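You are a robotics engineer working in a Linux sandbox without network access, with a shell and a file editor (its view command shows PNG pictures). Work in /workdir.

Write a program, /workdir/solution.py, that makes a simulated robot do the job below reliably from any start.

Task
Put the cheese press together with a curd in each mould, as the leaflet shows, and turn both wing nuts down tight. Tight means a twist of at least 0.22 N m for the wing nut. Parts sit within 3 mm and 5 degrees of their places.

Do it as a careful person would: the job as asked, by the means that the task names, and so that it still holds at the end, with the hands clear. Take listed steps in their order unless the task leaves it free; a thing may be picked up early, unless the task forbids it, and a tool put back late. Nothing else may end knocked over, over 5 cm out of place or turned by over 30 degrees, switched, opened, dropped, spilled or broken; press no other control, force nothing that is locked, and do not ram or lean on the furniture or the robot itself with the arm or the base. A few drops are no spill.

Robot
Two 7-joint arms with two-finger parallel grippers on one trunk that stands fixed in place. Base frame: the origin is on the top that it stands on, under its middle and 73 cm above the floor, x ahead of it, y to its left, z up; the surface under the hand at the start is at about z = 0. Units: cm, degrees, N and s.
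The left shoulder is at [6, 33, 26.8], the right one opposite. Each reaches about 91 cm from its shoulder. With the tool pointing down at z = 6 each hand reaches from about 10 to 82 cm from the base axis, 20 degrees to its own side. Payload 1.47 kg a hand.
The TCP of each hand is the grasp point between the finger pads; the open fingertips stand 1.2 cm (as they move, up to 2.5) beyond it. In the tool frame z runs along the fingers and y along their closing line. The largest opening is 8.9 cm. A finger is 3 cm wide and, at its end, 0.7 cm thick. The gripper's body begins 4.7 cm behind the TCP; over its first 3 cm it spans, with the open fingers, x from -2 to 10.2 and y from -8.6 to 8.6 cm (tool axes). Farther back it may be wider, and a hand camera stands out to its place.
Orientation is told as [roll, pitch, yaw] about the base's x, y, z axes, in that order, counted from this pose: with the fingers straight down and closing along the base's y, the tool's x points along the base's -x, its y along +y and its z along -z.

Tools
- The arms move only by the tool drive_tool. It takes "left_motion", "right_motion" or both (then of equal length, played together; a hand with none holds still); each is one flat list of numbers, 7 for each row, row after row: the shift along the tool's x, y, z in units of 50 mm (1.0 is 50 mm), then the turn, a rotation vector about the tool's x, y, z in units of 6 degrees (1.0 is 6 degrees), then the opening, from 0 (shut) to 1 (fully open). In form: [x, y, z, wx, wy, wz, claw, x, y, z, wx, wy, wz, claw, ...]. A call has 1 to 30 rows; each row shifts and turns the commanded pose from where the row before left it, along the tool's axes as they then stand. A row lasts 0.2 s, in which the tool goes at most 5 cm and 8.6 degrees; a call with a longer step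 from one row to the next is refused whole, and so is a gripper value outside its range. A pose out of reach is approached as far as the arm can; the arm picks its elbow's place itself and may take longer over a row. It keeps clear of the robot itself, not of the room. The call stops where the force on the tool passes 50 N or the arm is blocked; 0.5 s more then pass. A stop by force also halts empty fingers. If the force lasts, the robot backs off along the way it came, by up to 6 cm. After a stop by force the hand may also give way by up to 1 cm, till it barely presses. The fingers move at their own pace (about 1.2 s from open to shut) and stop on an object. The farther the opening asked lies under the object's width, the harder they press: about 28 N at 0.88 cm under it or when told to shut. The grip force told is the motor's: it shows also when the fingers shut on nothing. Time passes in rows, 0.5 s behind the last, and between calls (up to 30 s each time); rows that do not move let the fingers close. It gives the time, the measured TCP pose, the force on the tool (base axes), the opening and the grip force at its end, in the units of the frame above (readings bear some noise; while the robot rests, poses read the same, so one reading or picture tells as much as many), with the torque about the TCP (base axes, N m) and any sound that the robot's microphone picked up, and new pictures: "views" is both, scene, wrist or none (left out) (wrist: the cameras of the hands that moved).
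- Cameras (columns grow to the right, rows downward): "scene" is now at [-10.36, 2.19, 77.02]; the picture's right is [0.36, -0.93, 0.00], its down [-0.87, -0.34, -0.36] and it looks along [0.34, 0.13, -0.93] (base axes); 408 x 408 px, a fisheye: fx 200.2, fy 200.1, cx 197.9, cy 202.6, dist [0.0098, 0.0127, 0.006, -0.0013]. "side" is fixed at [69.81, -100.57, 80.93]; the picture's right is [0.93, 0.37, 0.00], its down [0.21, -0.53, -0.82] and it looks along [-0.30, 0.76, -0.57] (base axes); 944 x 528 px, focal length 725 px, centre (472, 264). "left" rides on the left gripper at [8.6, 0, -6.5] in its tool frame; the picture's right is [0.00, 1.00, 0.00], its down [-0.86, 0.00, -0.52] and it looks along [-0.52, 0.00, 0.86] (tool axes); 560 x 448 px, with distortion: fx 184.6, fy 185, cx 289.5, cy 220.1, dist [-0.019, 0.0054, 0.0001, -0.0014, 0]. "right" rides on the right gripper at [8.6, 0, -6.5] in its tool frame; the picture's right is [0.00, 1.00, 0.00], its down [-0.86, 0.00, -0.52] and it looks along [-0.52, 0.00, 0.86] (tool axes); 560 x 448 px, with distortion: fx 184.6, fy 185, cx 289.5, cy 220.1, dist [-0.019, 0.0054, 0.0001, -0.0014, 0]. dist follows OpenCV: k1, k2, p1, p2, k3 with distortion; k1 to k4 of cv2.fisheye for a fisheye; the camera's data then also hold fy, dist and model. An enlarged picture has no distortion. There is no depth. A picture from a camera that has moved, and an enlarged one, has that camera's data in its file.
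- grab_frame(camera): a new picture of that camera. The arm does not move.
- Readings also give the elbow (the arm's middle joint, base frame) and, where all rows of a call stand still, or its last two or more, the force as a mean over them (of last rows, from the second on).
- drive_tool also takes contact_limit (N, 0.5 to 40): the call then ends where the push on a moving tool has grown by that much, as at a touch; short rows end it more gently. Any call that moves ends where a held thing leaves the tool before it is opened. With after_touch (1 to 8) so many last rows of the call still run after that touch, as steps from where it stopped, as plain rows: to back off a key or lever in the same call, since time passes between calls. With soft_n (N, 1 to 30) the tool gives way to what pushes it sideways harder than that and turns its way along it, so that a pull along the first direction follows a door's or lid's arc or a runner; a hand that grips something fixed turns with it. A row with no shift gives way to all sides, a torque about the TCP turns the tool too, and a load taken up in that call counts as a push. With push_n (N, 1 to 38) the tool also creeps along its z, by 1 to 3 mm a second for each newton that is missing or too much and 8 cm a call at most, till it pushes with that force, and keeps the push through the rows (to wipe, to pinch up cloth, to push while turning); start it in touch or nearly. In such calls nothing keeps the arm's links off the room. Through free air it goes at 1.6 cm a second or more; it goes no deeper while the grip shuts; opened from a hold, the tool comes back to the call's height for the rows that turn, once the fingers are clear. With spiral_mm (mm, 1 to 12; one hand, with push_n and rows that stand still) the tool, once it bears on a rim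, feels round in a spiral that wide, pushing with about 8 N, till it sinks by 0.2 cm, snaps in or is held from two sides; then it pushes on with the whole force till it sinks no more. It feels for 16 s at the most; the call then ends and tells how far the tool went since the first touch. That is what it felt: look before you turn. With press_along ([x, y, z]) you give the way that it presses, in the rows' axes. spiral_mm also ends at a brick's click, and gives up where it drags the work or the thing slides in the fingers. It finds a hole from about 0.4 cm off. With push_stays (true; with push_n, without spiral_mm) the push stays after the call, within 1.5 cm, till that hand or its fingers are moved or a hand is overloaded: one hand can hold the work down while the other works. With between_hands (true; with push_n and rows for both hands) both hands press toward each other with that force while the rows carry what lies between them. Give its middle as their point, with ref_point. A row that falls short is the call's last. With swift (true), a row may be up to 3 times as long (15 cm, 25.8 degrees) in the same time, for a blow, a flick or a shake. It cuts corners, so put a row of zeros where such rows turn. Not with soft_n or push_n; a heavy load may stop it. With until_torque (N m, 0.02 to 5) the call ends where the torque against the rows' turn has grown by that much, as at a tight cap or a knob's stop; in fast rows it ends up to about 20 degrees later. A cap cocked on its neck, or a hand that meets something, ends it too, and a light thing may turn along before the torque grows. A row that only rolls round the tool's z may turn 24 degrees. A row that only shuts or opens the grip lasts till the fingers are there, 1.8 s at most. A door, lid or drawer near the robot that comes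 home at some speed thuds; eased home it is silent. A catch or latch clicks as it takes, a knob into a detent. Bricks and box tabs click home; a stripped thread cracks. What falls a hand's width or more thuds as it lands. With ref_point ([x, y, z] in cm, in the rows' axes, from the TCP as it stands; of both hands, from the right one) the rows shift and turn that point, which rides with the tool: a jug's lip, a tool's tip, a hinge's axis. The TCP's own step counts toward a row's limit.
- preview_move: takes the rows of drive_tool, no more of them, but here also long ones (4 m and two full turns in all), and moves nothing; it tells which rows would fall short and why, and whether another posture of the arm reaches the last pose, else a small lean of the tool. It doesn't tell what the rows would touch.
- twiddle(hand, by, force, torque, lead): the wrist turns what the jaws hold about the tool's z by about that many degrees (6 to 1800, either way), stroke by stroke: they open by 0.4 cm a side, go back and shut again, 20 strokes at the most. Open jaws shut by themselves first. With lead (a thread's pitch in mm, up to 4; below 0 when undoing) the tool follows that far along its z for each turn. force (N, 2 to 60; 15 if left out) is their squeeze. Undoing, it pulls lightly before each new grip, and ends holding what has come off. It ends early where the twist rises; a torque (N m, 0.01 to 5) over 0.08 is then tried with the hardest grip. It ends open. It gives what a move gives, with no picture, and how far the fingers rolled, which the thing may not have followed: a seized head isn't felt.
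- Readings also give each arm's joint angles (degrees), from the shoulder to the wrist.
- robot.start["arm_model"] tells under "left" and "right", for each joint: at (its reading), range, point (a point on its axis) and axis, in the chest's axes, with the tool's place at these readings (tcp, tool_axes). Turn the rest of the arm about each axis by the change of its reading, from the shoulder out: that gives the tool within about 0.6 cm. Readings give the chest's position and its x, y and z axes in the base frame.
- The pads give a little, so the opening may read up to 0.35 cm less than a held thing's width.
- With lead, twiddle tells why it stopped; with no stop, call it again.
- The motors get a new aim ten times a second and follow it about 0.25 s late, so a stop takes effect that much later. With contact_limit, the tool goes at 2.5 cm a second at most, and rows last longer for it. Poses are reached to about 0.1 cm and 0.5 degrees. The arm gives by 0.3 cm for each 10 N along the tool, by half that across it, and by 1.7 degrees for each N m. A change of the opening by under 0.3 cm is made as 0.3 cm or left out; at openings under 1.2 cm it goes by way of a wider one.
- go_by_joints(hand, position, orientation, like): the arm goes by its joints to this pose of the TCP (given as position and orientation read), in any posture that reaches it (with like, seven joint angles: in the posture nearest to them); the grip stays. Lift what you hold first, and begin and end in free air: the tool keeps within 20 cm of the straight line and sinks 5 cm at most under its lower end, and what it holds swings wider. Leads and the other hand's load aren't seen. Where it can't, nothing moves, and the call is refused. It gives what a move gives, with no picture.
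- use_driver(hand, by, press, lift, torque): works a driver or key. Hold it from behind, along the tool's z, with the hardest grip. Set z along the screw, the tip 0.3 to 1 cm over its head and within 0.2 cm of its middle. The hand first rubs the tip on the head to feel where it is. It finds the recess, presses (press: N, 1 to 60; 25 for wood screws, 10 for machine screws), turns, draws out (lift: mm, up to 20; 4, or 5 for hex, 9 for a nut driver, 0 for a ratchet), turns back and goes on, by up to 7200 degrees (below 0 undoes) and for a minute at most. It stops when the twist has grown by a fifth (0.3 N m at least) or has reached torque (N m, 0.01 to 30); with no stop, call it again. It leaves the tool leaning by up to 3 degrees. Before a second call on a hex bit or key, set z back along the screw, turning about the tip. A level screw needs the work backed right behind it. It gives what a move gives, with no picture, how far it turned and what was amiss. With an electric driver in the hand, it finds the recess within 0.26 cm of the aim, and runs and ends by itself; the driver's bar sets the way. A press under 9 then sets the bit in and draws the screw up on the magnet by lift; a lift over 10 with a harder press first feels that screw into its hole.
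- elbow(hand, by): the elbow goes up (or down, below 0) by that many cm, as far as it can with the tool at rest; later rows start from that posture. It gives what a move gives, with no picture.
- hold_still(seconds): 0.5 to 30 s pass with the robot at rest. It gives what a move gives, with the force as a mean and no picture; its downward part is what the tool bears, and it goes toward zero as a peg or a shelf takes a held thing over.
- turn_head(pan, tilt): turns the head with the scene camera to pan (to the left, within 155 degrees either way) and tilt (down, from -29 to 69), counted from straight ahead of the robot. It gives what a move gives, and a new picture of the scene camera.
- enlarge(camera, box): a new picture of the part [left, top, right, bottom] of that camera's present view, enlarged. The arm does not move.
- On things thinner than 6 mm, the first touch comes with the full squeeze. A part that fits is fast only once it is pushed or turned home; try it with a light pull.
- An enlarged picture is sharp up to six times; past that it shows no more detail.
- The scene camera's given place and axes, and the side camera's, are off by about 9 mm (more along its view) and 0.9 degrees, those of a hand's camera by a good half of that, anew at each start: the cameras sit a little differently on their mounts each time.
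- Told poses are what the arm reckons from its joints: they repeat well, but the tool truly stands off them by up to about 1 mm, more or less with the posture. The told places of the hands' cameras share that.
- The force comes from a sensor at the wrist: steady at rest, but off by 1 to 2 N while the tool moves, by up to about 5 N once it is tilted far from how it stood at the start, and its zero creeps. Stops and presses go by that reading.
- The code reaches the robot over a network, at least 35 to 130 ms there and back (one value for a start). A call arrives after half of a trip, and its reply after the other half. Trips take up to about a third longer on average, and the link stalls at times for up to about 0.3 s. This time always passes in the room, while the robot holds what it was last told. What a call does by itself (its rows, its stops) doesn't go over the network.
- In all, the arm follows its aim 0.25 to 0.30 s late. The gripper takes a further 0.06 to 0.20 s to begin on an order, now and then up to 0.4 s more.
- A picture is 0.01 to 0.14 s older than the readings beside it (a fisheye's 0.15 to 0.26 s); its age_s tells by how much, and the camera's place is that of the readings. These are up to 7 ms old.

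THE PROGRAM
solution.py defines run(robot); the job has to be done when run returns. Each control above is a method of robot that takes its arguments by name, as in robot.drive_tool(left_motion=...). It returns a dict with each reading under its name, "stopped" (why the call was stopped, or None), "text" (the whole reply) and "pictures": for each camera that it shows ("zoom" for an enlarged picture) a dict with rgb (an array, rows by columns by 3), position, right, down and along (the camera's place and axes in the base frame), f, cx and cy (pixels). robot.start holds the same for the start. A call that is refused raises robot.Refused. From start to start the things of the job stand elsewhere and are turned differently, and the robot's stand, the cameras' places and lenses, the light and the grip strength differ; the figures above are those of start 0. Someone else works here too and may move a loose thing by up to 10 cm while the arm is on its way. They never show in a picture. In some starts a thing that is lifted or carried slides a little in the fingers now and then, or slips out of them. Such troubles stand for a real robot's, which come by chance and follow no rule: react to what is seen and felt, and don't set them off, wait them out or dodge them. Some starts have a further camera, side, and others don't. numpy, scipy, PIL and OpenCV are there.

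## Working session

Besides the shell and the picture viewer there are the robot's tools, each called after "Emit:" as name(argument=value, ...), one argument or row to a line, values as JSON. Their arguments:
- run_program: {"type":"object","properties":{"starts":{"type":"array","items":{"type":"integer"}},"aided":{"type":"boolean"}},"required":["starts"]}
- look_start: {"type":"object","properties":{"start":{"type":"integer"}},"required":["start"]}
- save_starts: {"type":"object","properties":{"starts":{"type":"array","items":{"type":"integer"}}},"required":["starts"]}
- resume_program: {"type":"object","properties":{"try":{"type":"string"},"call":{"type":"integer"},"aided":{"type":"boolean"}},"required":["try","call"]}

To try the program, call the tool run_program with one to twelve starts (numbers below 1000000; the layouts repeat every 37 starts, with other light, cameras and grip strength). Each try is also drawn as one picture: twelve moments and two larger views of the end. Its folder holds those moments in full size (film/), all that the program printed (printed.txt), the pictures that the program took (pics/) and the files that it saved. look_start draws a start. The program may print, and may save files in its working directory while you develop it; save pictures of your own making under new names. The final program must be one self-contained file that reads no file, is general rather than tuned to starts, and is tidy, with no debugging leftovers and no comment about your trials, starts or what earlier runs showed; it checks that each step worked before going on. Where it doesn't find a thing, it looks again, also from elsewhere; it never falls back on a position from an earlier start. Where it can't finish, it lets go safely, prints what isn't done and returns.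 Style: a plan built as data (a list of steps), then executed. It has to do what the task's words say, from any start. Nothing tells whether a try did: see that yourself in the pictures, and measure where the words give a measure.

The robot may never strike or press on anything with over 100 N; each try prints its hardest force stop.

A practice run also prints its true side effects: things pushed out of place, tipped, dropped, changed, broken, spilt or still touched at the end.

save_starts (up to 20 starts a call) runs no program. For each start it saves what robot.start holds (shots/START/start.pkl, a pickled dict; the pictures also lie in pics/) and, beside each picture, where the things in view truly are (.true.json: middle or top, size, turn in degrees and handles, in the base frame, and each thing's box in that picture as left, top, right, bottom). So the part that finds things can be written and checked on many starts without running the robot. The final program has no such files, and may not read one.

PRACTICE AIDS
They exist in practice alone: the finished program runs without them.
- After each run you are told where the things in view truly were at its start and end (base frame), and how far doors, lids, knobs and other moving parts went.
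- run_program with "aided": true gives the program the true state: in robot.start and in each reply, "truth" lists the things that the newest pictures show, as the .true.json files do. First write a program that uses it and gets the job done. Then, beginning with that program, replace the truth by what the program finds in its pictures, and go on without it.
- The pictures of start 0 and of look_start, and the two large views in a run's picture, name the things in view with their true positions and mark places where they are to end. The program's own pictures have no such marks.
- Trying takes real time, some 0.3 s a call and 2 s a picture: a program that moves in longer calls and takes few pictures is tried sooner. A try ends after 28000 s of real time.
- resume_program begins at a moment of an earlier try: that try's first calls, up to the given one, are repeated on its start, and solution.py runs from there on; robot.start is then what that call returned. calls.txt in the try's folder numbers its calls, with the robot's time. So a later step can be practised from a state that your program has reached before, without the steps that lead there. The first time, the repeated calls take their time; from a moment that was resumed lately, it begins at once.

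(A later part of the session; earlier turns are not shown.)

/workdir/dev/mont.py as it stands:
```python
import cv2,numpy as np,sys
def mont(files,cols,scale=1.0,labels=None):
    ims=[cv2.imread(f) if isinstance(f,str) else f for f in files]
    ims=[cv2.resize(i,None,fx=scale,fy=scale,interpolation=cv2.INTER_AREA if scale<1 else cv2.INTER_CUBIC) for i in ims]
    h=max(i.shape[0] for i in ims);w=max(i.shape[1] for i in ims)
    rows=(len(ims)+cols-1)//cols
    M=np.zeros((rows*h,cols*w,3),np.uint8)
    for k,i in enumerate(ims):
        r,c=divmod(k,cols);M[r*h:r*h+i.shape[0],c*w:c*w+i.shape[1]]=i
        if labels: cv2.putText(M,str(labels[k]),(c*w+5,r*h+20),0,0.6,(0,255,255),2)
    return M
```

```bash
cd /workdir; ls runs/004_start0; head -c 3500 runs/004_start0/printed.txt; python3 -c "
import sys,pickle;sys.path.insert(0,'dev')
from mont import *
L=pickle.load(open('runs/004_start0/log.pkl','rb'))
S=[l for l in L if l['tag'] in('v0','v2','v4','v6','v10','v9') ][:12]
cv2.imwrite('tmp/a.png',mont([l['pic']['rgb'][...,::-1].copy() for l in S],4,0.85,[l['hand']+l['tag'] for l in S]))
"
```

```text
calls.txt
film
film.png
log.pkl
pics
printed.txt
solution.py
/workdir/runs/004_start0 3.13.15 (main, Aug  5 2026, 12:25:43) [GCC 15.3.0]
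left [30. 45. 30.] err [ 0.01  0.07 -0.01] [ 0.  -0.1  0.1] [41.2, -63.8, -39.2, 137.4, -35.0, 98.3, -164.4] None 2.2 2.8
clock: 2.8
left_position: [30.01, 45.07, 29.99]
left_orientation: [0.0, -0.1, 0.1]
left_force: [-0.1, 0.0, -0.1]
left_mean force: [-0.55, 0.3, -0.16]
left_moment: [-0.01, -0.01, 0.01]
left_opening: 8.88
left_finger_force: 0.0
left_joint angles: [41.2, -63.8, -39.2, 137.4, -35.0, 98.3, -164.4]
left_elbow: [-10.3, 51.58, 43.39]
right_position: [35.73, -16.03, 36.02]
right_orientation: [0.0, 0.0, 0.0]
right_force: [0.0, -0.1, -0.1]
right_mean force: [-0.02, -0.06, -0.08]
right_moment: [0.02, 0.0, 0.0]
right_opening: 8.88
right_finger_force: 0.0
right_joint angles: [64.1, -29.6, -25.2, 119.7, -12.2, 87.5, -137.6]
right_elbow: [3.49, -43.3, 54.61]
left joints allow a turn about the tool's z of: [60.0, -360.0]
chest position: [0.01, 0.01, 26.81]
chest axes: [[1.0, 0.0, 0.0], [0.0, 1.0, 0.0], [0.0, 0.0, 1.0]]
head pan, tilt: [21.2, 68.8] dict_keys(['stopped', 'text', 'clock', 'left_position', 'left_orientation', 'left_force', 'left_mean force', 'left_moment', 'left_opening', 'left_finger_force', 'left_joint angles', 'left_elbow', 'right_position', 'right_orientation', 'right_force', 'right_mean force', 'right_moment', 'right_opening', 'right_finger_force', 'right_joint angles', 'right_elbow', "left joints allow a turn about the tool's z of", 'chest position', 'chest axes', 'head pan, tilt', 'pictures'])
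right [ 38. -22.  26.] err [-0.02 -0.04  0.  ] [-0.   0.2  0.2] [62.7, -19.8, -41.1, 124.8, -6.6, 84.4, -153.8] None 3.6 4.6
dict_keys(['stopped', 'text', '1.96 times; it has an f, cx and cy of its own', 'pictures']) 1.96 times; it has an f, cx and cy of its own
right [ 30. -26.  24.] err [ 0.02  0.05 -0.04] [-0.07 -0.21 -0.13] [43.0, -44.7, -29.9, 147.4, -7.1, 79.2, -111.3] None 6.4 6.9
right [ 34. -26.  24.] err [-0.03  0.05  0.02] [ 0.1  -0.1  -0.13] [30.4, -43.0, -23.0, 150.4, -0.8, 66.7, -76.9] None 9.2 9.2
right [ 34. -22.  26.] err [-0.02 -0.02  0.  ] [-0.14  0.14  0.  ] [19.3, -47.5, -2.1, 154.0, 5.9, 60.4, -29.6] None 12.0 11.5
right [ 30. -26.  26.] err [-0.05 -0.06 -0.04] [ 0.1   0.1  -0.17] [4.5, -63.6, 11.7, 160.1, 8.3, 68.3, 9.2] None 14.7 13.8
right [ 34. -28.  24.] err [0.12 0.05 0.02] [0.14 0.   0.33] [-13.9, -51.6, 28.0, 154.5, 11.3, 64.1, 46.8] None 17.7 16.1
right [ 34. -24.  24.] err [-0.05  0.03  0.01] [-0.2  -0.39  0.2 ] [-28.9, -47.1, 46.0, 142.7, 17.2, 76.1, 91.3] None 20.4 18.3
right [ 34. -24.  22.] err [-0.02 -0.01  0.  ] [-0.09  0.2  -0.25] [4.1, -59.4, 32.7, 167.3, 1.2, 47.5, 30.7] None 24.2 21.6
right [ 34. -24.  22.] err [ 0.01 -0.03 -0.02] [ 0.2 -0.2 -0. ] [31.0, -22.8, -14.6, 138.3, -0.9, 77.8, -71.6] None 28.8 25.5
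right [ 34. -10.  24.] err [-0.02  0.    0.  ] [-0.1   0.09  0.05] [41.0, -33.2, -13.6, 151.3, 25.0, 49.1, -76.0] None 31.7 27.6
right [35.  4. 26.] err [-0.06  0.04  0.  ] [0.1  0.19 0.05] [43.9, -9.1, 3.7, 125.0, 13.6, 53.7, -49.4] None 35.0 29.7
right [35.  4. 26.] err [ 0.07 -0.05 -0.03] [ 0.19 -0.2   0.05] [44.0, 6.9, 2.5, 102.5, 10.6, 80.9, -136.1] None 38.9 33.2
right [ 30. -30.  30.] err [-0.13  0.03  0.14] [-0.26  0.15 -0.  ] [26.5, -49.6, -12.4, 143.1, -9.7, 86.1, -130.8] None 43.1 36.7
left [38. 30. 22.] err [ 0.04 -0.01 -0.01] [-0.1  -0.    0.13] [66.3, -28.7, -54.1, 131.9, -18.2, 81.5, -156.0] None 45.0 39.1
left [36. 34. 22.] err [-0.06 -0.04  0.05] [-0.   0.  -0.4] [47.9, -36.6, -48.2, 139.
```

View /workdir/tmp/a.png

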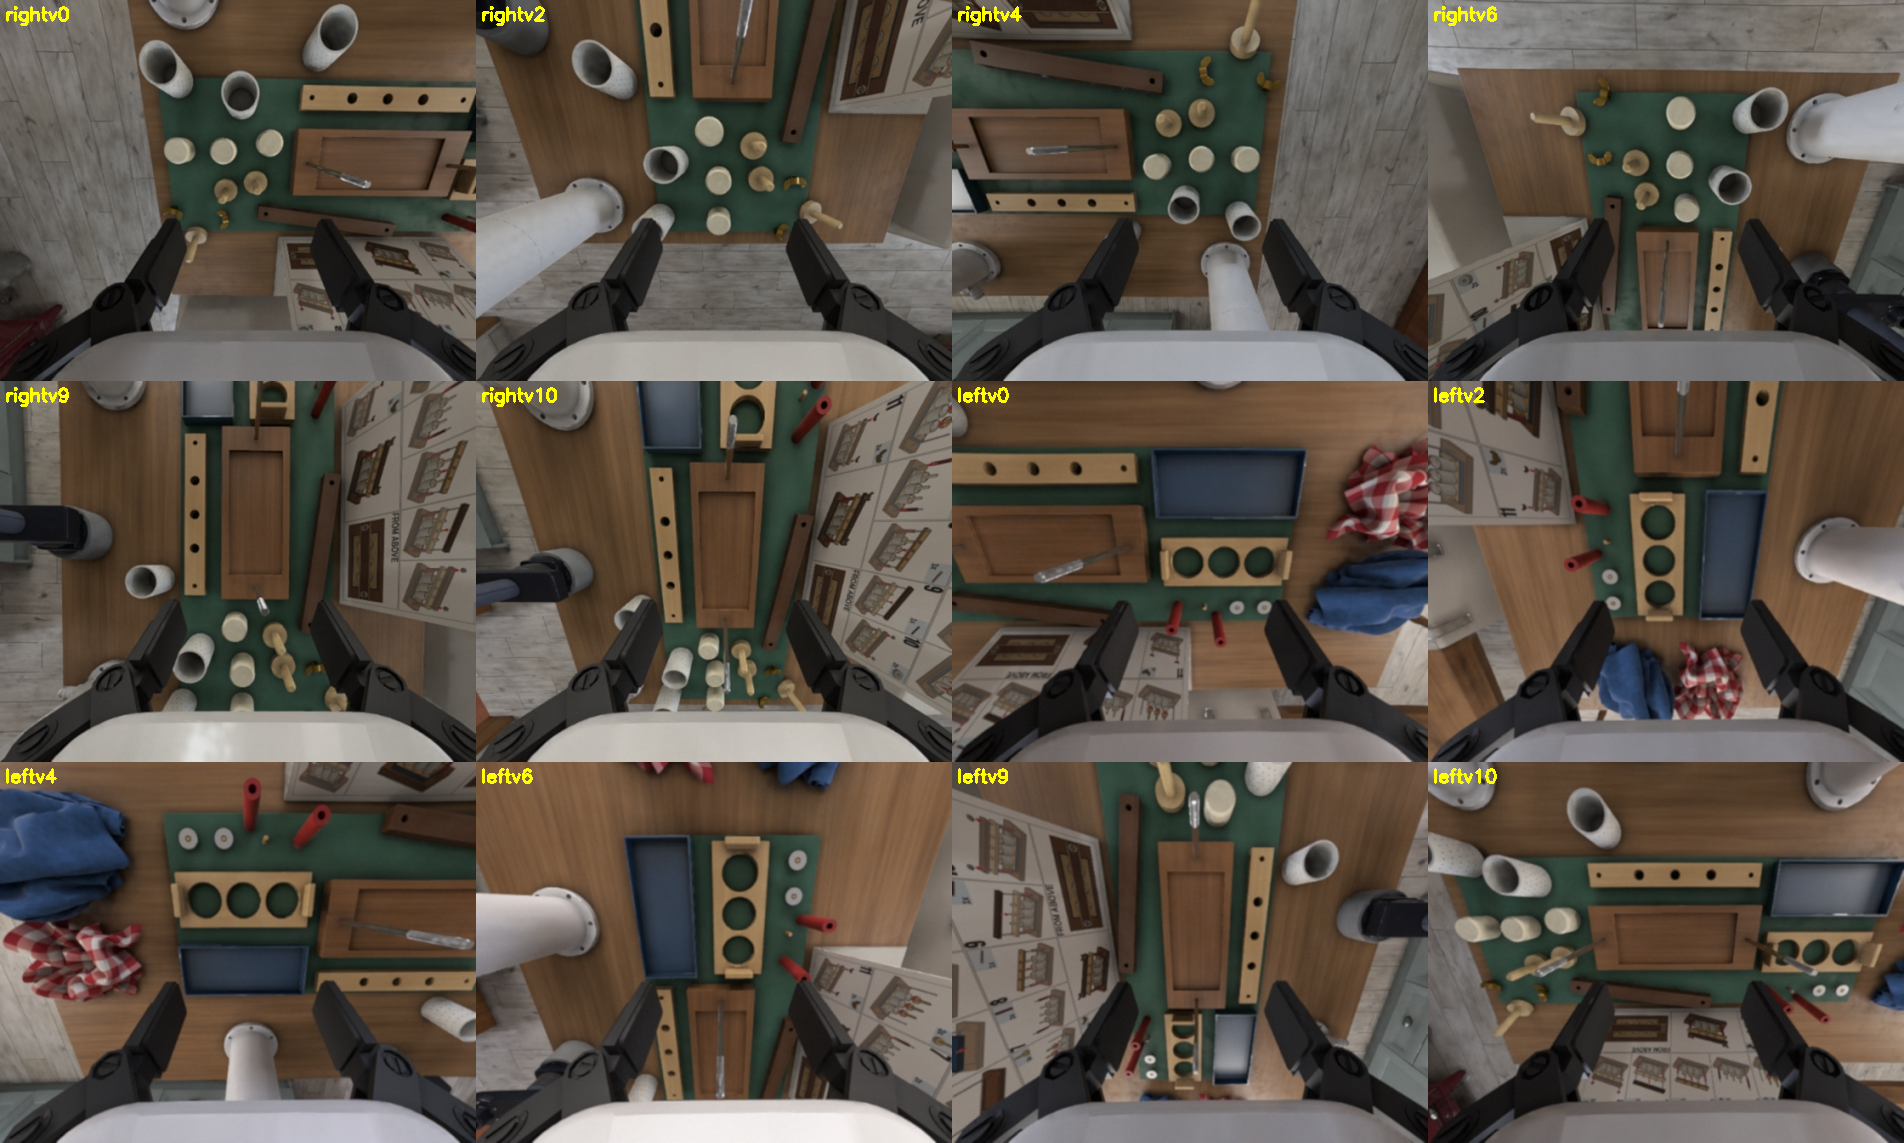

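```bash
cd /workdir; python3 -c "
import sys,pickle;sys.path.insert(0,'dev')
from mont import *
L=pickle.load(open('runs/004_start0/log.pkl','rb'))
S=[l for l in L if l['hand']+l['tag'] in('rightz4','rightz6','rightz9','leftz0','leftz4','leftz10') ]
cv2.imwrite('tmp/a.png',mont([l['pic']['rgb'][...,::-1].copy() for l in S],3,1.1,[l['hand']+l['tag'] for l in S]))
print({k:v for k,v in S[0]['pic'].items() if k!='rgb'})
"
```

```text
{'position': array([ 36.72, -26.04,  34.45]), 'right': array([-1.3e-03, -1.0e+00, -7.0e-04]), 'down': array([-0.96  ,  0.0011,  0.2798]), 'along': array([-0.2798,  0.001 , -0.96  ]), 'f': 361.2, 'cx': 277.4, 'cy': 378.4, 'age_s': 0.024}
```

View /workdir/tmp/a.png

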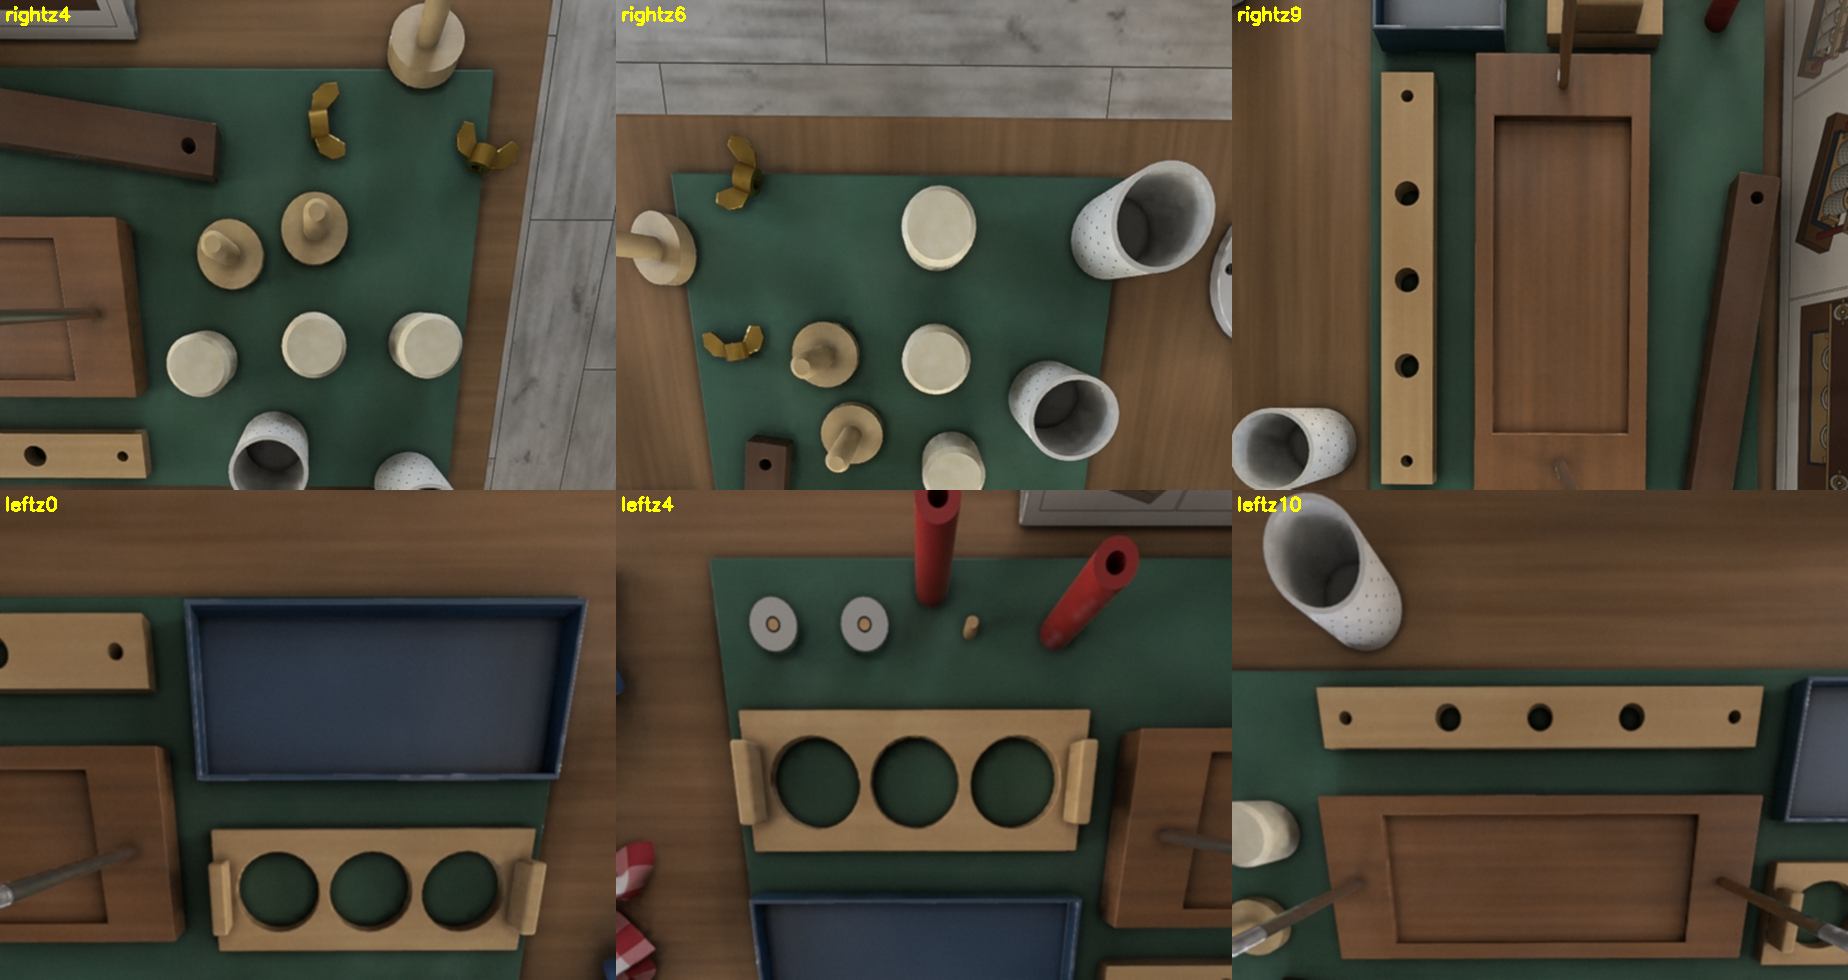

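```bash
cd /workdir; cat > dev/cal0.py <<'E'
import pickle,numpy as np,cv2,sys,time
from scipy.spatial.transform import Rotation as Ro
from scipy.optimize import least_squares
np.set_printoptions(precision=3,suppress=True,linewidth=150)
L=pickle.load(open('runs/004_start0/log.pkl','rb'))
def K(p): return np.array([[p['f'],0,p['cx']],[0,p.get('fy',p['f']),p['cy']],[0,0,1]])
def norm(p,uv):
    return cv2.undistortPoints(uv.reshape(-1,1,2).astype(np.float64),K(p),np.array(p.get('dist',np.zeros(5)),float)).reshape(-1,2)
sift=cv2.SIFT_create(contrastThreshold=0.01,enable_precise_upscale=True)
def feat(p):
    g=cv2.cvtColor(p['rgb'],cv2.COLOR_RGB2GRAY)
    k,d=sift.detectAndCompute(g,None)
    return np.array([a.pt for a in k]),d
bf=cv2.BFMatcher()
for i in range(0,len(L),6):
    a,b=L[i]['pic'],L[i+1]['pic']
    ka,da=feat(a);kb,db=feat(b)
    m=[x[0] for x in bf.knnMatch(da,db,k=2) if x[0].distance<0.7*x[1].distance]
    na=norm(a,ka[[x.queryIdx for x in m]]);nb=norm(b,kb[[x.trainIdx for x in m]])
    d=(na-nb)*a['f']; ok=np.linalg.norm(d-np.median(d,0),axis=1)<0.6
    A=np.c_[nb[ok],np.ones(ok.sum())]
    print(len(m),ok.sum(),np.linalg.lstsq(A,d[ok],rcond=None)[0].T.ravel(),d[ok].std(0),a['position']-b['position'],a['age_s'],b['age_s'])
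E
python3 dev/cal0.py
```

```text
84 39 [ 0.032  0.115 -0.091  0.008  0.028  0.065] [0.154 0.276] [0. 0. 0.] 0.03 0.023
74 31 [ 0.057 -0.011 -0.323 -0.038  0.401  0.182] [0.208 0.287] [0.   0.01 0.  ] 0.05 0.043
128 75 [-0.068 -0.038 -0.22   0.111  0.177  0.06 ] [0.28  0.202] [0.   0.01 0.  ] 0.026 0.019
65 22 [-0.064  0.114 -0.093 -0.124  0.091  0.012] [0.219 0.164] [0.   0.   0.01] 0.051 0.044
69 16 [-0.07   0.1   -0.012  0.156 -0.015  0.212] [0.217 0.302] [0. 0. 0.] 0.019 0.022
71 37 [-0.078  0.073 -0.132  0.124 -0.02  -0.107] [0.215 0.216] [0. 0. 0.] 0.046 0.029
47 14 [-0.247  0.42  -0.126  0.443 -0.252 -0.107] [0.267 0.22 ] [0. 0. 0.] 0.022 0.039
63 27 [ 0.006 -0.06  -0.237 -0.012 -0.117 -0.001] [0.252 0.257] [ 0.   -0.01  0.  ] 0.036 0.02
```

```bash
cd /workdir; cat > solution.py <<'E'
import numpy as np, pickle, time, os, sys
from scipy.spatial.transform import Rotation as Ro
R0=np.diag([-1.,1,-1])
def ori(r,p,y): return Ro.from_euler('xyz',[r,p,y],degrees=True).as_matrix()@R0
class B:
    def __init__(s,robot): s.r=robot; s.last=robot.start; s.log=[]
    def pose(s,h): return np.array(s.last[h+'_position']),ori(*s.last[h+'_orientation'])
    def move(s,h,p,R,op=1.0,step=3.0,**kw):
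        p0,R_=s.pose(h); p=np.array(p,float)
        rv=Ro.from_matrix(R_.T@R).as_rotvec(degrees=True)
        n=int(max(1,np.ceil(np.linalg.norm(p-p0)/step),np.ceil(np.linalg.norm(rv)/8)))
        rows=[];Rc=R_
        for i in range(n):
            rows+=list(Rc.T@(p-p0)/n/5)+list(rv/n/6)+[op]
            Rc=Rc@Ro.from_rotvec(rv/n,degrees=True).as_matrix()
        rows+=[0,0,0,0,0,0,op]*2
        s.last=s.r.drive_tool(**{h+'_motion':[float(x) for x in rows]},**kw)
        q,Q=s.pose(h)
        print(h,p,'err',(q-p).round(2),Ro.from_matrix(Q@R.T).as_rotvec(degrees=True).round(2),s.last[h+'_joint angles'],s.last['stopped'],round(time.time()-T0,1),s.last['clock'])
    def shot(s,h,tag,box=None):
        r=s.r.grab_frame(camera=h) if box is None else s.r.enlarge(camera=h,box=box)
        pic=r['pictures'][h if box is None else 'zoom']
        s.log.append(dict(hand=h,tag=tag,pic=pic,box=box,pos=s.last[h+'_position'],ori=s.last[h+'_orientation'],joints=s.last[h+'_joint angles']))
        print('  ',tag,box,pic['rgb'].shape,pic['position'],pic['along'],pic['f'],pic['cx'],pic['cy'],round(time.time()-T0,1))
        return r
def run(robot):
    global T0
    T0=time.time()
    b=B(robot)
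    b.move('left',[30,45,30],ori(0,0,0))
    b.move('right',[36,-22,22],ori(0,15,-90))
    b.shot('right','t0')
    for k in range(4):
        b.last=robot.hold_still(seconds=0.5)
        print(b.last['right_position'],b.last['right_orientation'],b.last['right_force'])
        b.shot('right','t%d'%(k+1))
    for box in ([0,0,560,448],[100,0,480,304],[150,30,430,254],[300,100,420,196],[301,101,421,197],[330,130,400,200],[330,100,400,250],[330.5,130.3,400.2,200.6],[0,0,140,112],[420,0,560,112]):
        b.shot('right','z',box)
    for k in range(3):
        b.move('right',[36,-22,22],ori(0,15,-90))
    for k in range(5):
        b.last=robot.drive_tool(right_motion=[0.004,0,0,0,0,0,1])
        print(b.last['right_position'],b.last['right_orientation'],b.last['right_force'])
    for k in range(5):
        b.last=robot.drive_tool(right_motion=[0.0,0,0,0,0,0,1])
        print(b.last['right_position'],b.last['right_orientation'],b.last['right_force'])
    for op in (1,0.75,0.5,0.25,0.1,0):
        b.last=robot.drive_tool(right_motion=[0.0,0,0,0,0,0,op])
        print(op,b.last['right_opening'],b.last['right_finger_force'],b.last['clock'])
        b.shot('right','op',[150,180,430,404])
    # look at the right gripper from the left camera
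    b.move('right',[36,-5,28],ori(0,0,-90),op=0)
    b.move('left',[36,20,32],ori(-55,0,0)@Ro.from_euler('z',90,degrees=True).as_matrix())
    for op in (0,0.3,0.6,1):
        b.last=robot.drive_tool(right_motion=[0.0,0,0,0,0,0,op])
        b.shot('left','g%s'%op,[190,100,390,260])
    b.shot('left','g')
    pickle.dump(b.log,open('log.pkl','wb'))
E
```

```text
(no output)
```

Emit:
run_program(
  starts=[0],
)

```text
start 0: the program ran to its end; ended at 40 s after 57 calls; force stops 0; side effects: none; picture: runs/005_start0/film.png
truly, at the start (base frame, cm): blue whey pan middle [26.0, 34.5, 2.0], turned -90.0 degrees; mould holder middle [38.8, 34.5, 2.7], turned -90.0 degrees; cheese mould middle [15.6, -9.0, 3.3], turned 92.0 degrees; curd round middle [31.7, -17.9, 3.1], turned 167.0 degrees; wooden plunger middle [39.7, -20.2, 4.6], turned -93.0 degrees; cheese mould middle [24.3, -23.2, 4.3], turned -91.0 degrees; curd round middle [33.2, -26.5, 3.1], turned -90.0 degrees; wooden plunger middle [41.5, -26.5, 4.6], turned -90.0 degrees; cheese mould middle [20.6, -35.1, 4.3], turned -96.0 degrees; curd round middle [33.2, -35.0, 3.1], turned -90.0 degrees; wooden plunger middle [53.9, -33.9, 4.1], turned 77.0 degrees; pale guide bar middle [23.5, 4.0, 1.7], turned -90.0 degrees; dark press bar middle [48.6, -3.7, 1.9], turned 82.0 degrees; red spacer middle [50.4, 33.4, 5.0], turned -134.0 degrees; thick washer middle [48.0, 43.0, 2.1], turned -90.0 degrees; red spacer middle [48.0, 25.5, 5.0], turned -90.0 degrees
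truly, at the end (base frame, cm): blue whey pan middle [26.0, 34.5, 2.0], turned -90.0 degrees; mould holder middle [38.8, 34.5, 2.7], turned -90.0 degrees; cheese mould middle [15.6, -9.0, 3.3], turned 92.0 degrees; curd round middle [31.7, -17.9, 3.1], turned 167.0 degrees; wooden plunger middle [39.7, -20.2, 4.6], turned -93.0 degrees; cheese mould middle [24.3, -23.2, 4.3], turned -91.0 degrees; curd round middle [33.2, -26.5, 3.1], turned -90.0 degrees; wooden plunger middle [41.5, -26.5, 4.6], turned -90.0 degrees; cheese mould middle [20.6, -35.1, 4.3], turned -96.0 degrees; curd round middle [33.2, -35.0, 3.1], turned -90.0 degrees; wooden plunger middle [53.9, -33.9, 4.1], turned 77.0 degrees; pale guide bar middle [23.5, 4.0, 1.7], turned -90.0 degrees; dark press bar middle [48.6, -3.7, 1.9], turned 82.0 degrees; red spacer middle [50.4, 33.4, 5.0], turned -134.0 degrees; thick washer middle [48.0, 43.0, 2.1], turned -90.0 degrees; red spacer middle [48.0, 25.5, 5.0], turned -90.0 degrees
] [-0.2  -0.39  0.2 ] [37.5, -36.0, -23.8, 150.2, 0.3, 58.6, -73.1] None 15.5 12.4
right [ 36. -22.  22.] err [-0.02  0.    0.05] [ 0.1   0.19 -0.35] [37.6, -35.7, -24.1, 149.7, 0.8, 59.2, -72.9] None 16.4 13.6
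right [ 36. -22.  22.] err [ 0.05 -0.1  -0.04] [0.1  0.19 0.15] [37.7, -35.5, -24.4, 149.7, 0.7, 59.1, -73.6] None 17.3 14.8
[36.07, -21.95, 21.94] [-0.2, 15.1, -89.9] [0.0, 0.3, 0.3]
[36.08, -21.97, 21.94] [-0.2, 15.1, -89.9] [-0.1, 0.3, 0.3]
[36.08, -21.97, 21.94] [-0.2, 15.1, -89.9] [-0.1, 0.3, 0.2]
[36.08, -21.97, 21.94] [-0.2, 15.1, -89.9] [-0.1, 0.2, 0.4]
[36.08, -21.97, 21.94] [-0.2, 15.1, -89.9] [-0.1, 0.4, 0.3]
[36.08, -21.97, 21.94] [-0.2, 15.1, -89.9] [-0.1, 0.3, 0.3]
[36.08, -21.97, 21.94] [-0.2, 15.1, -89.9] [-0.2, 0.2, 0.2]
[36.08, -21.97, 21.94] [-0.2, 15.1, -89.9] [-0.2, 0.3, 0.2]
[36.08, -21.97, 21.94] [-0.2, 15.1, -89.9] [-0.1, 0.2, 0.3]
[36.08, -21.97, 21.94] [-0.2, 15.1, -89.9] [-0.1, 0.3, 0.3]
1 8.88 0.0 23.4
   op [150, 180, 430, 404] (445, 560, 3) [ 36.17 -15.26  30.46] [-0.0032 -0.2772 -0.9608] 361.5 277.4 79.3 24.8
0.75 6.68 0.1 24.9
   op [150, 180, 430, 404] (445, 560, 3) [ 36.18 -15.27  30.53] [-0.0031 -0.2768 -0.9609] 361.5 277.4 79.3 26.3
0.5 4.49 0.0 26.3
   op [150, 180, 430, 404] (445, 560, 3) [ 36.18 -15.27  30.53] [-0.0031 -0.2769 -0.9609] 361.5 277.4 79.3 27.9
0.25 2.2 0.0 27.5
   op [150, 180, 430, 404] (445, 560, 3) [ 36.18 -15.27  30.53] [-0.0031 -0.2769 -0.9609] 361.5 277.4 79.3 29.4
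0.1 0.81 0.2 28.8
   op [150, 180, 430, 404] (445, 560, 3) [ 36.18 -15.27  30.53] [-0.0031 -0.2768 -0.9609] 361.5 277.4 79.3 30.8
0 0.0 23.0 29.8
   op [150, 180, 430, 404] (445, 560, 3) [ 36.18 -15.27  30.53] [-0.0031 -0.2769 -0.9609] 361.5 277.4 79.3 32.1
right [36. -5. 28.] err [-0.02  0.07 -0.12] [-0.1 -0.1  0. ] [45.8, -12.9, -2.3, 122.1, -0.7, 70.8, -46.2] None 34.0 32.0
left [36. 20. 32.] err [-1.97  7.94 -0.58] [14.13 14.23 26.53] [91.8, -115.6, -40.3, 144.4, -51.0, 100.8, -175.3] None 36.1 34.4
   g0 [190, 100, 390, 260] (445, 560, 3) [28.79 37.5  31.3 ] [ 0.3887 -0.8513 -0.3525] 508.9 277.6 334.7 37.6
   g0.3 [190, 100, 390, 260] (445, 560, 3) [28.79 37.5  31.3 ] [ 0.3886 -0.8513 -0.3525] 508.9 277.6 334.7 39.1
   g0.6 [190, 100, 390, 260] (445, 560, 3) [28.79 37.5  31.3 ] [ 0.3886 -0.8513 -0.3525] 508.9 277.6 334.7 40.7
   g1 [190, 100, 390, 260] (445, 560, 3) [28.79 37.5  31.3 ] [ 0.3886 -0.8513 -0.3525] 508.9 277.6 334.7 42.3
   g None (448, 560, 3) [28.79 37.5  31.3 ] [ 0.3886 -0.8513 -0.3525] 184.6 289.5 220.1 43.1
```

```bash
cd /workdir; head -26 runs/005_start0/printed.txt; python3 - <<'E'
import sys,pickle;sys.path.insert(0,'dev')
from mont import *
np.set_printoptions(precision=3,suppress=True,linewidth=150)
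L=pickle.load(open('runs/005_start0/log.pkl','rb'))
def K(p): return np.array([[p['f'],0,p['cx']],[0,p.get('fy',p['f']),p['cy']],[0,0,1]])
def gray(p): return cv2.cvtColor(p['rgb'],cv2.COLOR_RGB2GRAY).astype(np.float32)
def cmp(a,b):
    # warp a into b's frame, ECC affine
    h,w=b['rgb'].shape[:2]
    mx,my=cv2.initUndistortRectifyMap(K(a),np.array(a.get('dist',np.zeros(5)),float),None,K(b),(w,h),cv2.CV_32FC1)
    A=cv2.remap(gray(a),mx,my,cv2.INTER_CUBIC);s=b['f']/a['f']
    B=cv2.GaussianBlur(gray(b),(0,0),max(0.5,0.9*s))
    m=((mx>3)&(my>3)&(mx<a['rgb'].shape[1]-4)&(my<a['rgb'].shape[0]-4)).astype(np.uint8)
    W=np.eye(2,3,dtype=np.float32)
    cc,W=cv2.findTransformECC(B,A,W,cv2.MOTION_AFFINE,(3,100,1e-6),m,1)
    c=np.array([w/2,h/2,1]);d=W@c-c[:2]
    return round(cc,4),'s',round(s,2),'shift in b px',d,'in a px',d/s,'lin',(W[:,:2]-np.eye(2)).ravel()*100
Z=[l for l in L if l['tag']=='z']
for l in Z: print(l['box'],cmp(L[4]['pic'],l['pic']))
for l in Z[3:8]: print(l['box'],cmp(Z[1]['pic'],l['pic']))
S=[l for l in L if l['tag'] in('op','g0','g1')]
cv2.imwrite('tmp/a.png',mont([l['pic']['rgb'][...,::-1].copy() for l in S],4,0.8,[l['hand']+l['tag'] for l in S]))
E
```

```text
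left [30. 45. 30.] err [ 0.01  0.07 -0.01] [ 0.  -0.1  0.1] [41.2, -63.8, -39.2, 137.4, -35.0, 98.3, -164.4] None 2.1 2.8
right [ 36. -22.  22.] err [-0.01  0.01  0.06] [0.1  0.19 0.15] [37.8, -35.6, -24.3, 149.6, 0.7, 59.3, -73.3] None 4.6 6.2
   t0 None (448, 560, 3) [ 36.07 -15.32  30.57] [-0.0032 -0.2767 -0.9609] 184.6 289.5 220.1 5.4
[35.99, -21.99, 22.05] [-0.2, 15.1, -89.9] [-0.1, 0.4, 0.2]
   t1 None (448, 560, 3) [ 36.06 -15.32  30.57] [-0.0032 -0.277  -0.9609] 184.6 289.5 220.1 6.7
[35.99, -21.99, 22.05] [-0.2, 15.1, -89.9] [-0.1, 0.3, 0.2]
   t2 None (448, 560, 3) [ 36.06 -15.32  30.57] [-0.0032 -0.277  -0.9609] 184.6 289.5 220.1 8.0
[35.99, -21.99, 22.05] [-0.2, 15.1, -89.9] [-0.1, 0.5, 0.2]
   t3 None (448, 560, 3) [ 36.06 -15.32  30.57] [-0.0032 -0.277  -0.9609] 184.6 289.5 220.1 9.3
[35.99, -21.99, 22.05] [-0.2, 15.1, -89.9] [-0.1, 0.4, 0.2]
   t4 None (448, 560, 3) [ 36.06 -15.32  30.57] [-0.0032 -0.277  -0.9609] 184.6 289.5 220.1 10.5
   z [0, 0, 560, 448] (445, 560, 3) [ 36.06 -15.32  30.57] [-0.0032 -0.277  -0.9609] 181.0 285.9 218.8 11.0
   z [100, 0, 480, 304] (445, 560, 3) [ 36.06 -15.32  30.57] [-0.0032 -0.277  -0.9609] 266.4 277.8 322.2 11.4
   z [150, 30, 430, 254] (445, 560, 3) [ 36.06 -15.32  30.57] [-0.0032 -0.277  -0.9609] 361.2 277.4 378.4 11.8
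   z [300, 100, 420, 196] (445, 560, 3) [ 36.06 -15.32  30.57] [-0.0032 -0.277  -0.9609] 842.1 -47.0 555.0 12.2
   z [301, 101, 421, 197] (445, 560, 3) [ 36.06 -15.32  30.57] [-0.0032 -0.277  -0.9609] 842.1 -51.6 550.5 12.5
   z [330, 130, 400, 200] (445, 560, 3) [ 36.06 -15.32  30.57] [-0.0032 -0.277  -0.9609] 1160.2 -199.4 571.4 12.9
   z [330, 100, 400, 250] (445, 560, 3) [ 36.06 -15.32  30.57] [-0.0032 -0.277  -0.9609] 542.3 55.3 357.0 13.3
   z [330.5, 130.3, 400.2, 200.6] (445, 560, 3) [ 36.06 -15.32  30.57] [-0.0032 -0.277  -0.9609] 1154.8 -199.5 567.2 13.7
   z [0, 0, 140, 112] (445, 560, 3) [ 36.06 -15.32  30.57] [-0.0032 -0.277  -0.9609] 720.4 1138.6 869.2 14.1
   z [420, 0, 560, 112] (445, 560, 3) [ 36.06 -15.32  30.57] [-0.0032 -0.277  -0.9609] 719.3 -516.2 872.0 14.4
right [ 36. -22.  22.] err [-0.04  0.01 -0.06] [-0.2  -0.39  0.2 ] [37.5, -36.0, -23.8, 150.2, 0.3, 58.6, -73.1] None 15.5 12.4
right [ 36. -22.  22.] err [-0.02  0.    0.05] [ 0.1   0.19 -0.35] [37.6, -35.7, -24.1, 149.7, 0.8, 59.2, -72.9] None 16.4 13.6
right [ 36. -22.  22.] err [ 0.05 -0.1  -0.04] [0.1  0.19 0.15] [37.7, -35.5, -24.4, 149.7, 0.7, 59.1, -73.6] None 17.3 14.8
[36.07, -21.95, 21.94] [-0.2, 15.1, -89.9] [0.0, 0.3, 0.3]
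[36.08, -21.97, 21.94] [-0.2, 15.1, -89.9] [-0.1, 0.3, 0.3]
[0, 0, 560, 448] (0.9967, 's', 0.98, 'shift in b px', array([-0.032,  0.231]), 'in a px', array([-0.032,  0.236]), 'lin', array([ 0.026, -0.006,  0.004,  0.155]))
[100, 0, 480, 304] (0.9918, 's', 1.44, 'shift in b px', array([-0.235, -0.008]), 'in a px', array([-0.163, -0.006]), 'lin', array([-0.01 , -0.015,  0.006,  0.101]))
[150, 30, 430, 254] (0.9876, 's', 1.96, 'shift in b px', array([-0.494, -0.244]), 'in a px', array([-0.253, -0.125]), 'lin', array([-0.006,  0.018, -0.013,  0.155]))
[300, 100, 420, 196] (0.9773, 's', 4.56, 'shift in b px', array([-2.715, -0.349]), 'in a px', array([-0.595, -0.077]), 'lin', array([-0.869, -0.101,  0.187, -0.455]))
[301, 101, 421, 197] (0.977, 's', 4.56, 'shift in b px', array([-2.66 , -0.312]), 'in a px', array([-0.583, -0.068]), 'lin', array([-0.776, -0.009,  0.195, -0.405]))
[330, 130, 400, 200] (0.966, 's', 6.28, 'shift in b px', array([-4.222,  1.817]), 'in a px', array([-0.672,  0.289]), 'lin', array([-0.969,  0.266,  0.884, -0.746]))
[330, 100, 400, 250] (0.9861, 's', 2.94, 'shift in b px', array([-0.934, -0.586]), 'in a px', array([-0.318, -0.2  ]), 'lin', array([-0.226, -0.049,  0.086,  0.194]))
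[330.5, 130.3, 400.2, 200.6] (0.9664, 's', 6.26, 'shift in b px', array([-4.262,  1.435]), 'in a px', array([-0.681,  0.229]), 'lin', array([-1.014,  0.299,  0.777, -0.733]))
[0, 0, 140, 112] (0.991, 's', 3.9, 'shift in b px', array([-1.444, -1.305]), 'in a px', array([-0.37 , -0.334]), 'lin', array([-0.059,  0.104, -0.394,  0.972]))
[420, 0, 560, 112] (0.9942, 's', 3.9, 'shift in b px', array([-1.447, -0.931]), 'in a px', array([-0.371, -0.239]), 'lin', array([ 0.253,  0.182, -0.136, -0.097]))
[300, 100, 420, 196] (0.9851, 's', 3.16, 'shift in b px', array([-1.346, -1.057]), 'in a px', array([-0.426, -0.334]), 'lin', array([-0.394,  0.028, -0.064, -0.374]))
[301, 101, 421, 197] (0.9856, 's', 3.16, 'shift in b px', array([-1.361, -0.972]), 'in a px', array([-0.43 , -0.307]), 'lin', array([-0.319,  0.091, -0.044, -0.367]))
[330, 130, 400, 200] (0.9768, 's', 4.36, 'shift in b px', array([-2.421, -0.179]), 'in a px', array([-0.556, -0.041]), 'lin', array([-0.53 ,  0.232,  0.476, -0.391]))
[330, 100, 400, 250] (0.9923, 's', 2.04, 'shift in b px', array([-0.415, -0.629]), 'in a px', array([-0.204, -0.309]), 'lin', array([-0.139, -0.025,  0.024,  0.005]))
[330.5, 130.3, 400.2, 200.6] (0.9764, 's', 4.33, 'shift in b px', array([-2.404, -0.461]), 'in a px', array([-0.555, -0.106]), 'lin', array([-0.541,  0.25 ,  0.446, -0.373]))
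```

View /workdir/tmp/a.png

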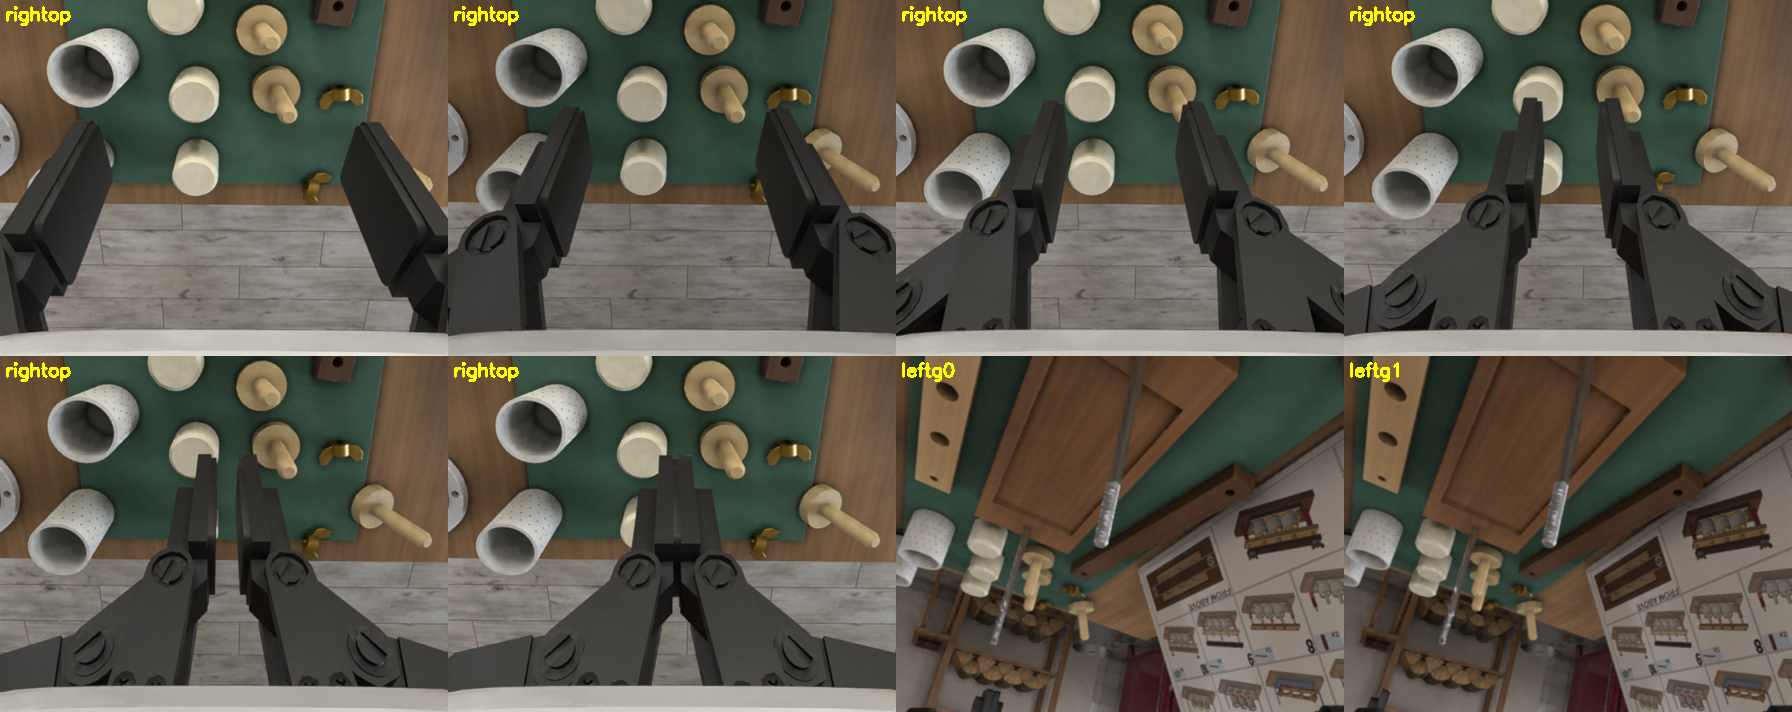

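```bash
cd /workdir; cat > dev/cal1.py <<'E'
import pickle,numpy as np,cv2,sys,time,itertools
from scipy.spatial.transform import Rotation as Ro
from scipy.optimize import least_squares
np.set_printoptions(precision=3,suppress=True,linewidth=150)
L=pickle.load(open(sys.argv[1],'rb'))
def K(p): return np.array([[p['f'],0,p['cx']-.5],[0,p.get('fy',p['f']),p['cy']-.5],[0,0,1]])
def norm(p,uv):
    return cv2.undistortPoints(uv.reshape(-1,1,2).astype(np.float64),K(p),np.array(p.get('dist',np.zeros(5)),float)).reshape(-1,2)
sift=cv2.SIFT_create(contrastThreshold=0.008,enable_precise_upscale=True)
def feat(p):
    g=cv2.cvtColor(p['rgb'],cv2.COLOR_RGB2GRAY)
    k,d=sift.detectAndCompute(g,None)
    n=norm(p,np.array([a.pt for a in k]))
    ok=n[:,1]<0.17
    n=np.c_[n,np.ones(len(n))]
    return (n/np.linalg.norm(n,axis=1)[:,None])[ok],d[ok]
bf=cv2.BFMatcher()
for hand in('right','left'):
  for kind in 'vz':
    P=[l['pic'] for l in L if l['hand']==hand and l['tag'][0]==kind]
    F=[feat(p) for p in P]
    Rs=[np.array([p['right'],p['down'],p['along']]).T for p in P]; Cs=[p['position'] for p in P]
    M=[]
    for i,j in itertools.combinations(range(len(P)),2):
        for x in bf.knnMatch(F[i][1],F[j][1],k=2):
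            if x[0].distance<0.75*x[1].distance: M.append((i,j,F[i][0][x[0].queryIdx],F[j][0][x[0].trainIdx]))
    I=np.array([m[0] for m in M]);J=np.array([m[1] for m in M]);A=np.array([m[2] for m in M]);B=np.array([m[3] for m in M])
    Rs=np.array(Rs);Cs=np.array(Cs)
    def res(x,ok,free=False):
        dR=Ro.from_rotvec(x[3:6],degrees=True).as_matrix()
        R=Rs@dR;C=Cs+Rs@x[:3]
        if free:
            e=x[6:].reshape(-1,6);R=Ro.from_rotvec(e[:,3:],degrees=True).as_matrix()@R;C=C+e[:,:3]
        a=np.einsum('nij,nj->ni',R[I[ok]],A[ok]);b=np.einsum('nij,nj->ni',R[J[ok]],B[ok]);t=C[J[ok]]-C[I[ok]]
        na=np.cross(t,a);nb=np.cross(t,b)
        r=np.sum(na*b,1)/np.sqrt((na**2).sum(1)+(nb**2).sum(1))*P[0]['f']
        return np.r_[r/0.3,(e/[.03,.03,.03,.04,.04,.04]).ravel()] if free else r
    x=np.zeros(6);al=np.ones(len(I),bool)
    for th in(10,4,2,1.2):
        ok=np.abs(res(x,al))<th
        x=least_squares(res,x,args=(ok,),loss='cauchy',f_scale=th/4).x
    print(hand,kind,[len(f[0]) for f in F],len(I),ok.sum(),x,'mad',np.median(np.abs(res(x,ok))))
    s=least_squares(res,np.r_[x,np.zeros(6*len(P))],args=(ok,True),loss='cauchy',f_scale=1.5)
    print('   free',s.x[:6],np.median(np.abs(res(s.x,ok,True)[:ok.sum()]))*.3,s.x[6:].reshape(-1,6).std(0),np.sqrt(np.diag(np.linalg.inv(s.jac.T@s.jac)))[:6])
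E
python3 dev/cal1.py runs/004_start0/log.pkl
```

```text
right v [1020, 905, 726, 830, 1175, 1304, 976, 1353, 675, 1062, 1154, 646] 4080 2085 [-0.242  0.251  0.281  0.259  0.138 -0.254] mad 0.1731350385012288
   free [-0.243  0.244  0.225  0.243  0.129 -0.241] 0.15768839535619444 [0.021 0.021 0.021 0.02  0.022 0.016] [0.015 0.027 0.081 0.029 0.022 0.063]
right z [763, 651, 636, 779, 893, 897, 802, 1323, 543, 567, 631, 497] 3800 1375 [-0.236  0.267  0.224  0.199  0.125 -0.254] mad 0.2944516639203496
   free [-0.243  0.273  0.218  0.238  0.129 -0.29 ] 0.24440531902813994 [0.015 0.016 0.021 0.024 0.028 0.024] [0.016 0.026 0.077 0.026 0.023 0.061]
left v [609, 763, 714, 712, 837, 926, 540, 1150, 836, 904, 569] 3919 2255 [-0.294  0.152  0.522 -0.099  0.165  0.32 ] mad 0.21277527891833048
   free [-0.292  0.163  0.526 -0.028  0.149  0.378] 0.2040857633386807 [0.018 0.013 0.011 0.012 0.029 0.028] [0.016 0.031 0.087 0.039 0.027 0.067]
left z [403, 610, 488, 714, 520, 643, 447, 1251, 670, 690, 444] 3185 1305 [-0.253  0.267  0.477  0.03   0.103  0.33 ] mad 0.3086820697390974
   free [-0.236  0.258  0.497  0.054  0.072  0.216] 0.27305895511307116 [0.015 0.009 0.024 0.021 0.019 0.044] [0.017 0.033 0.09  0.041 0.034 0.085]
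```

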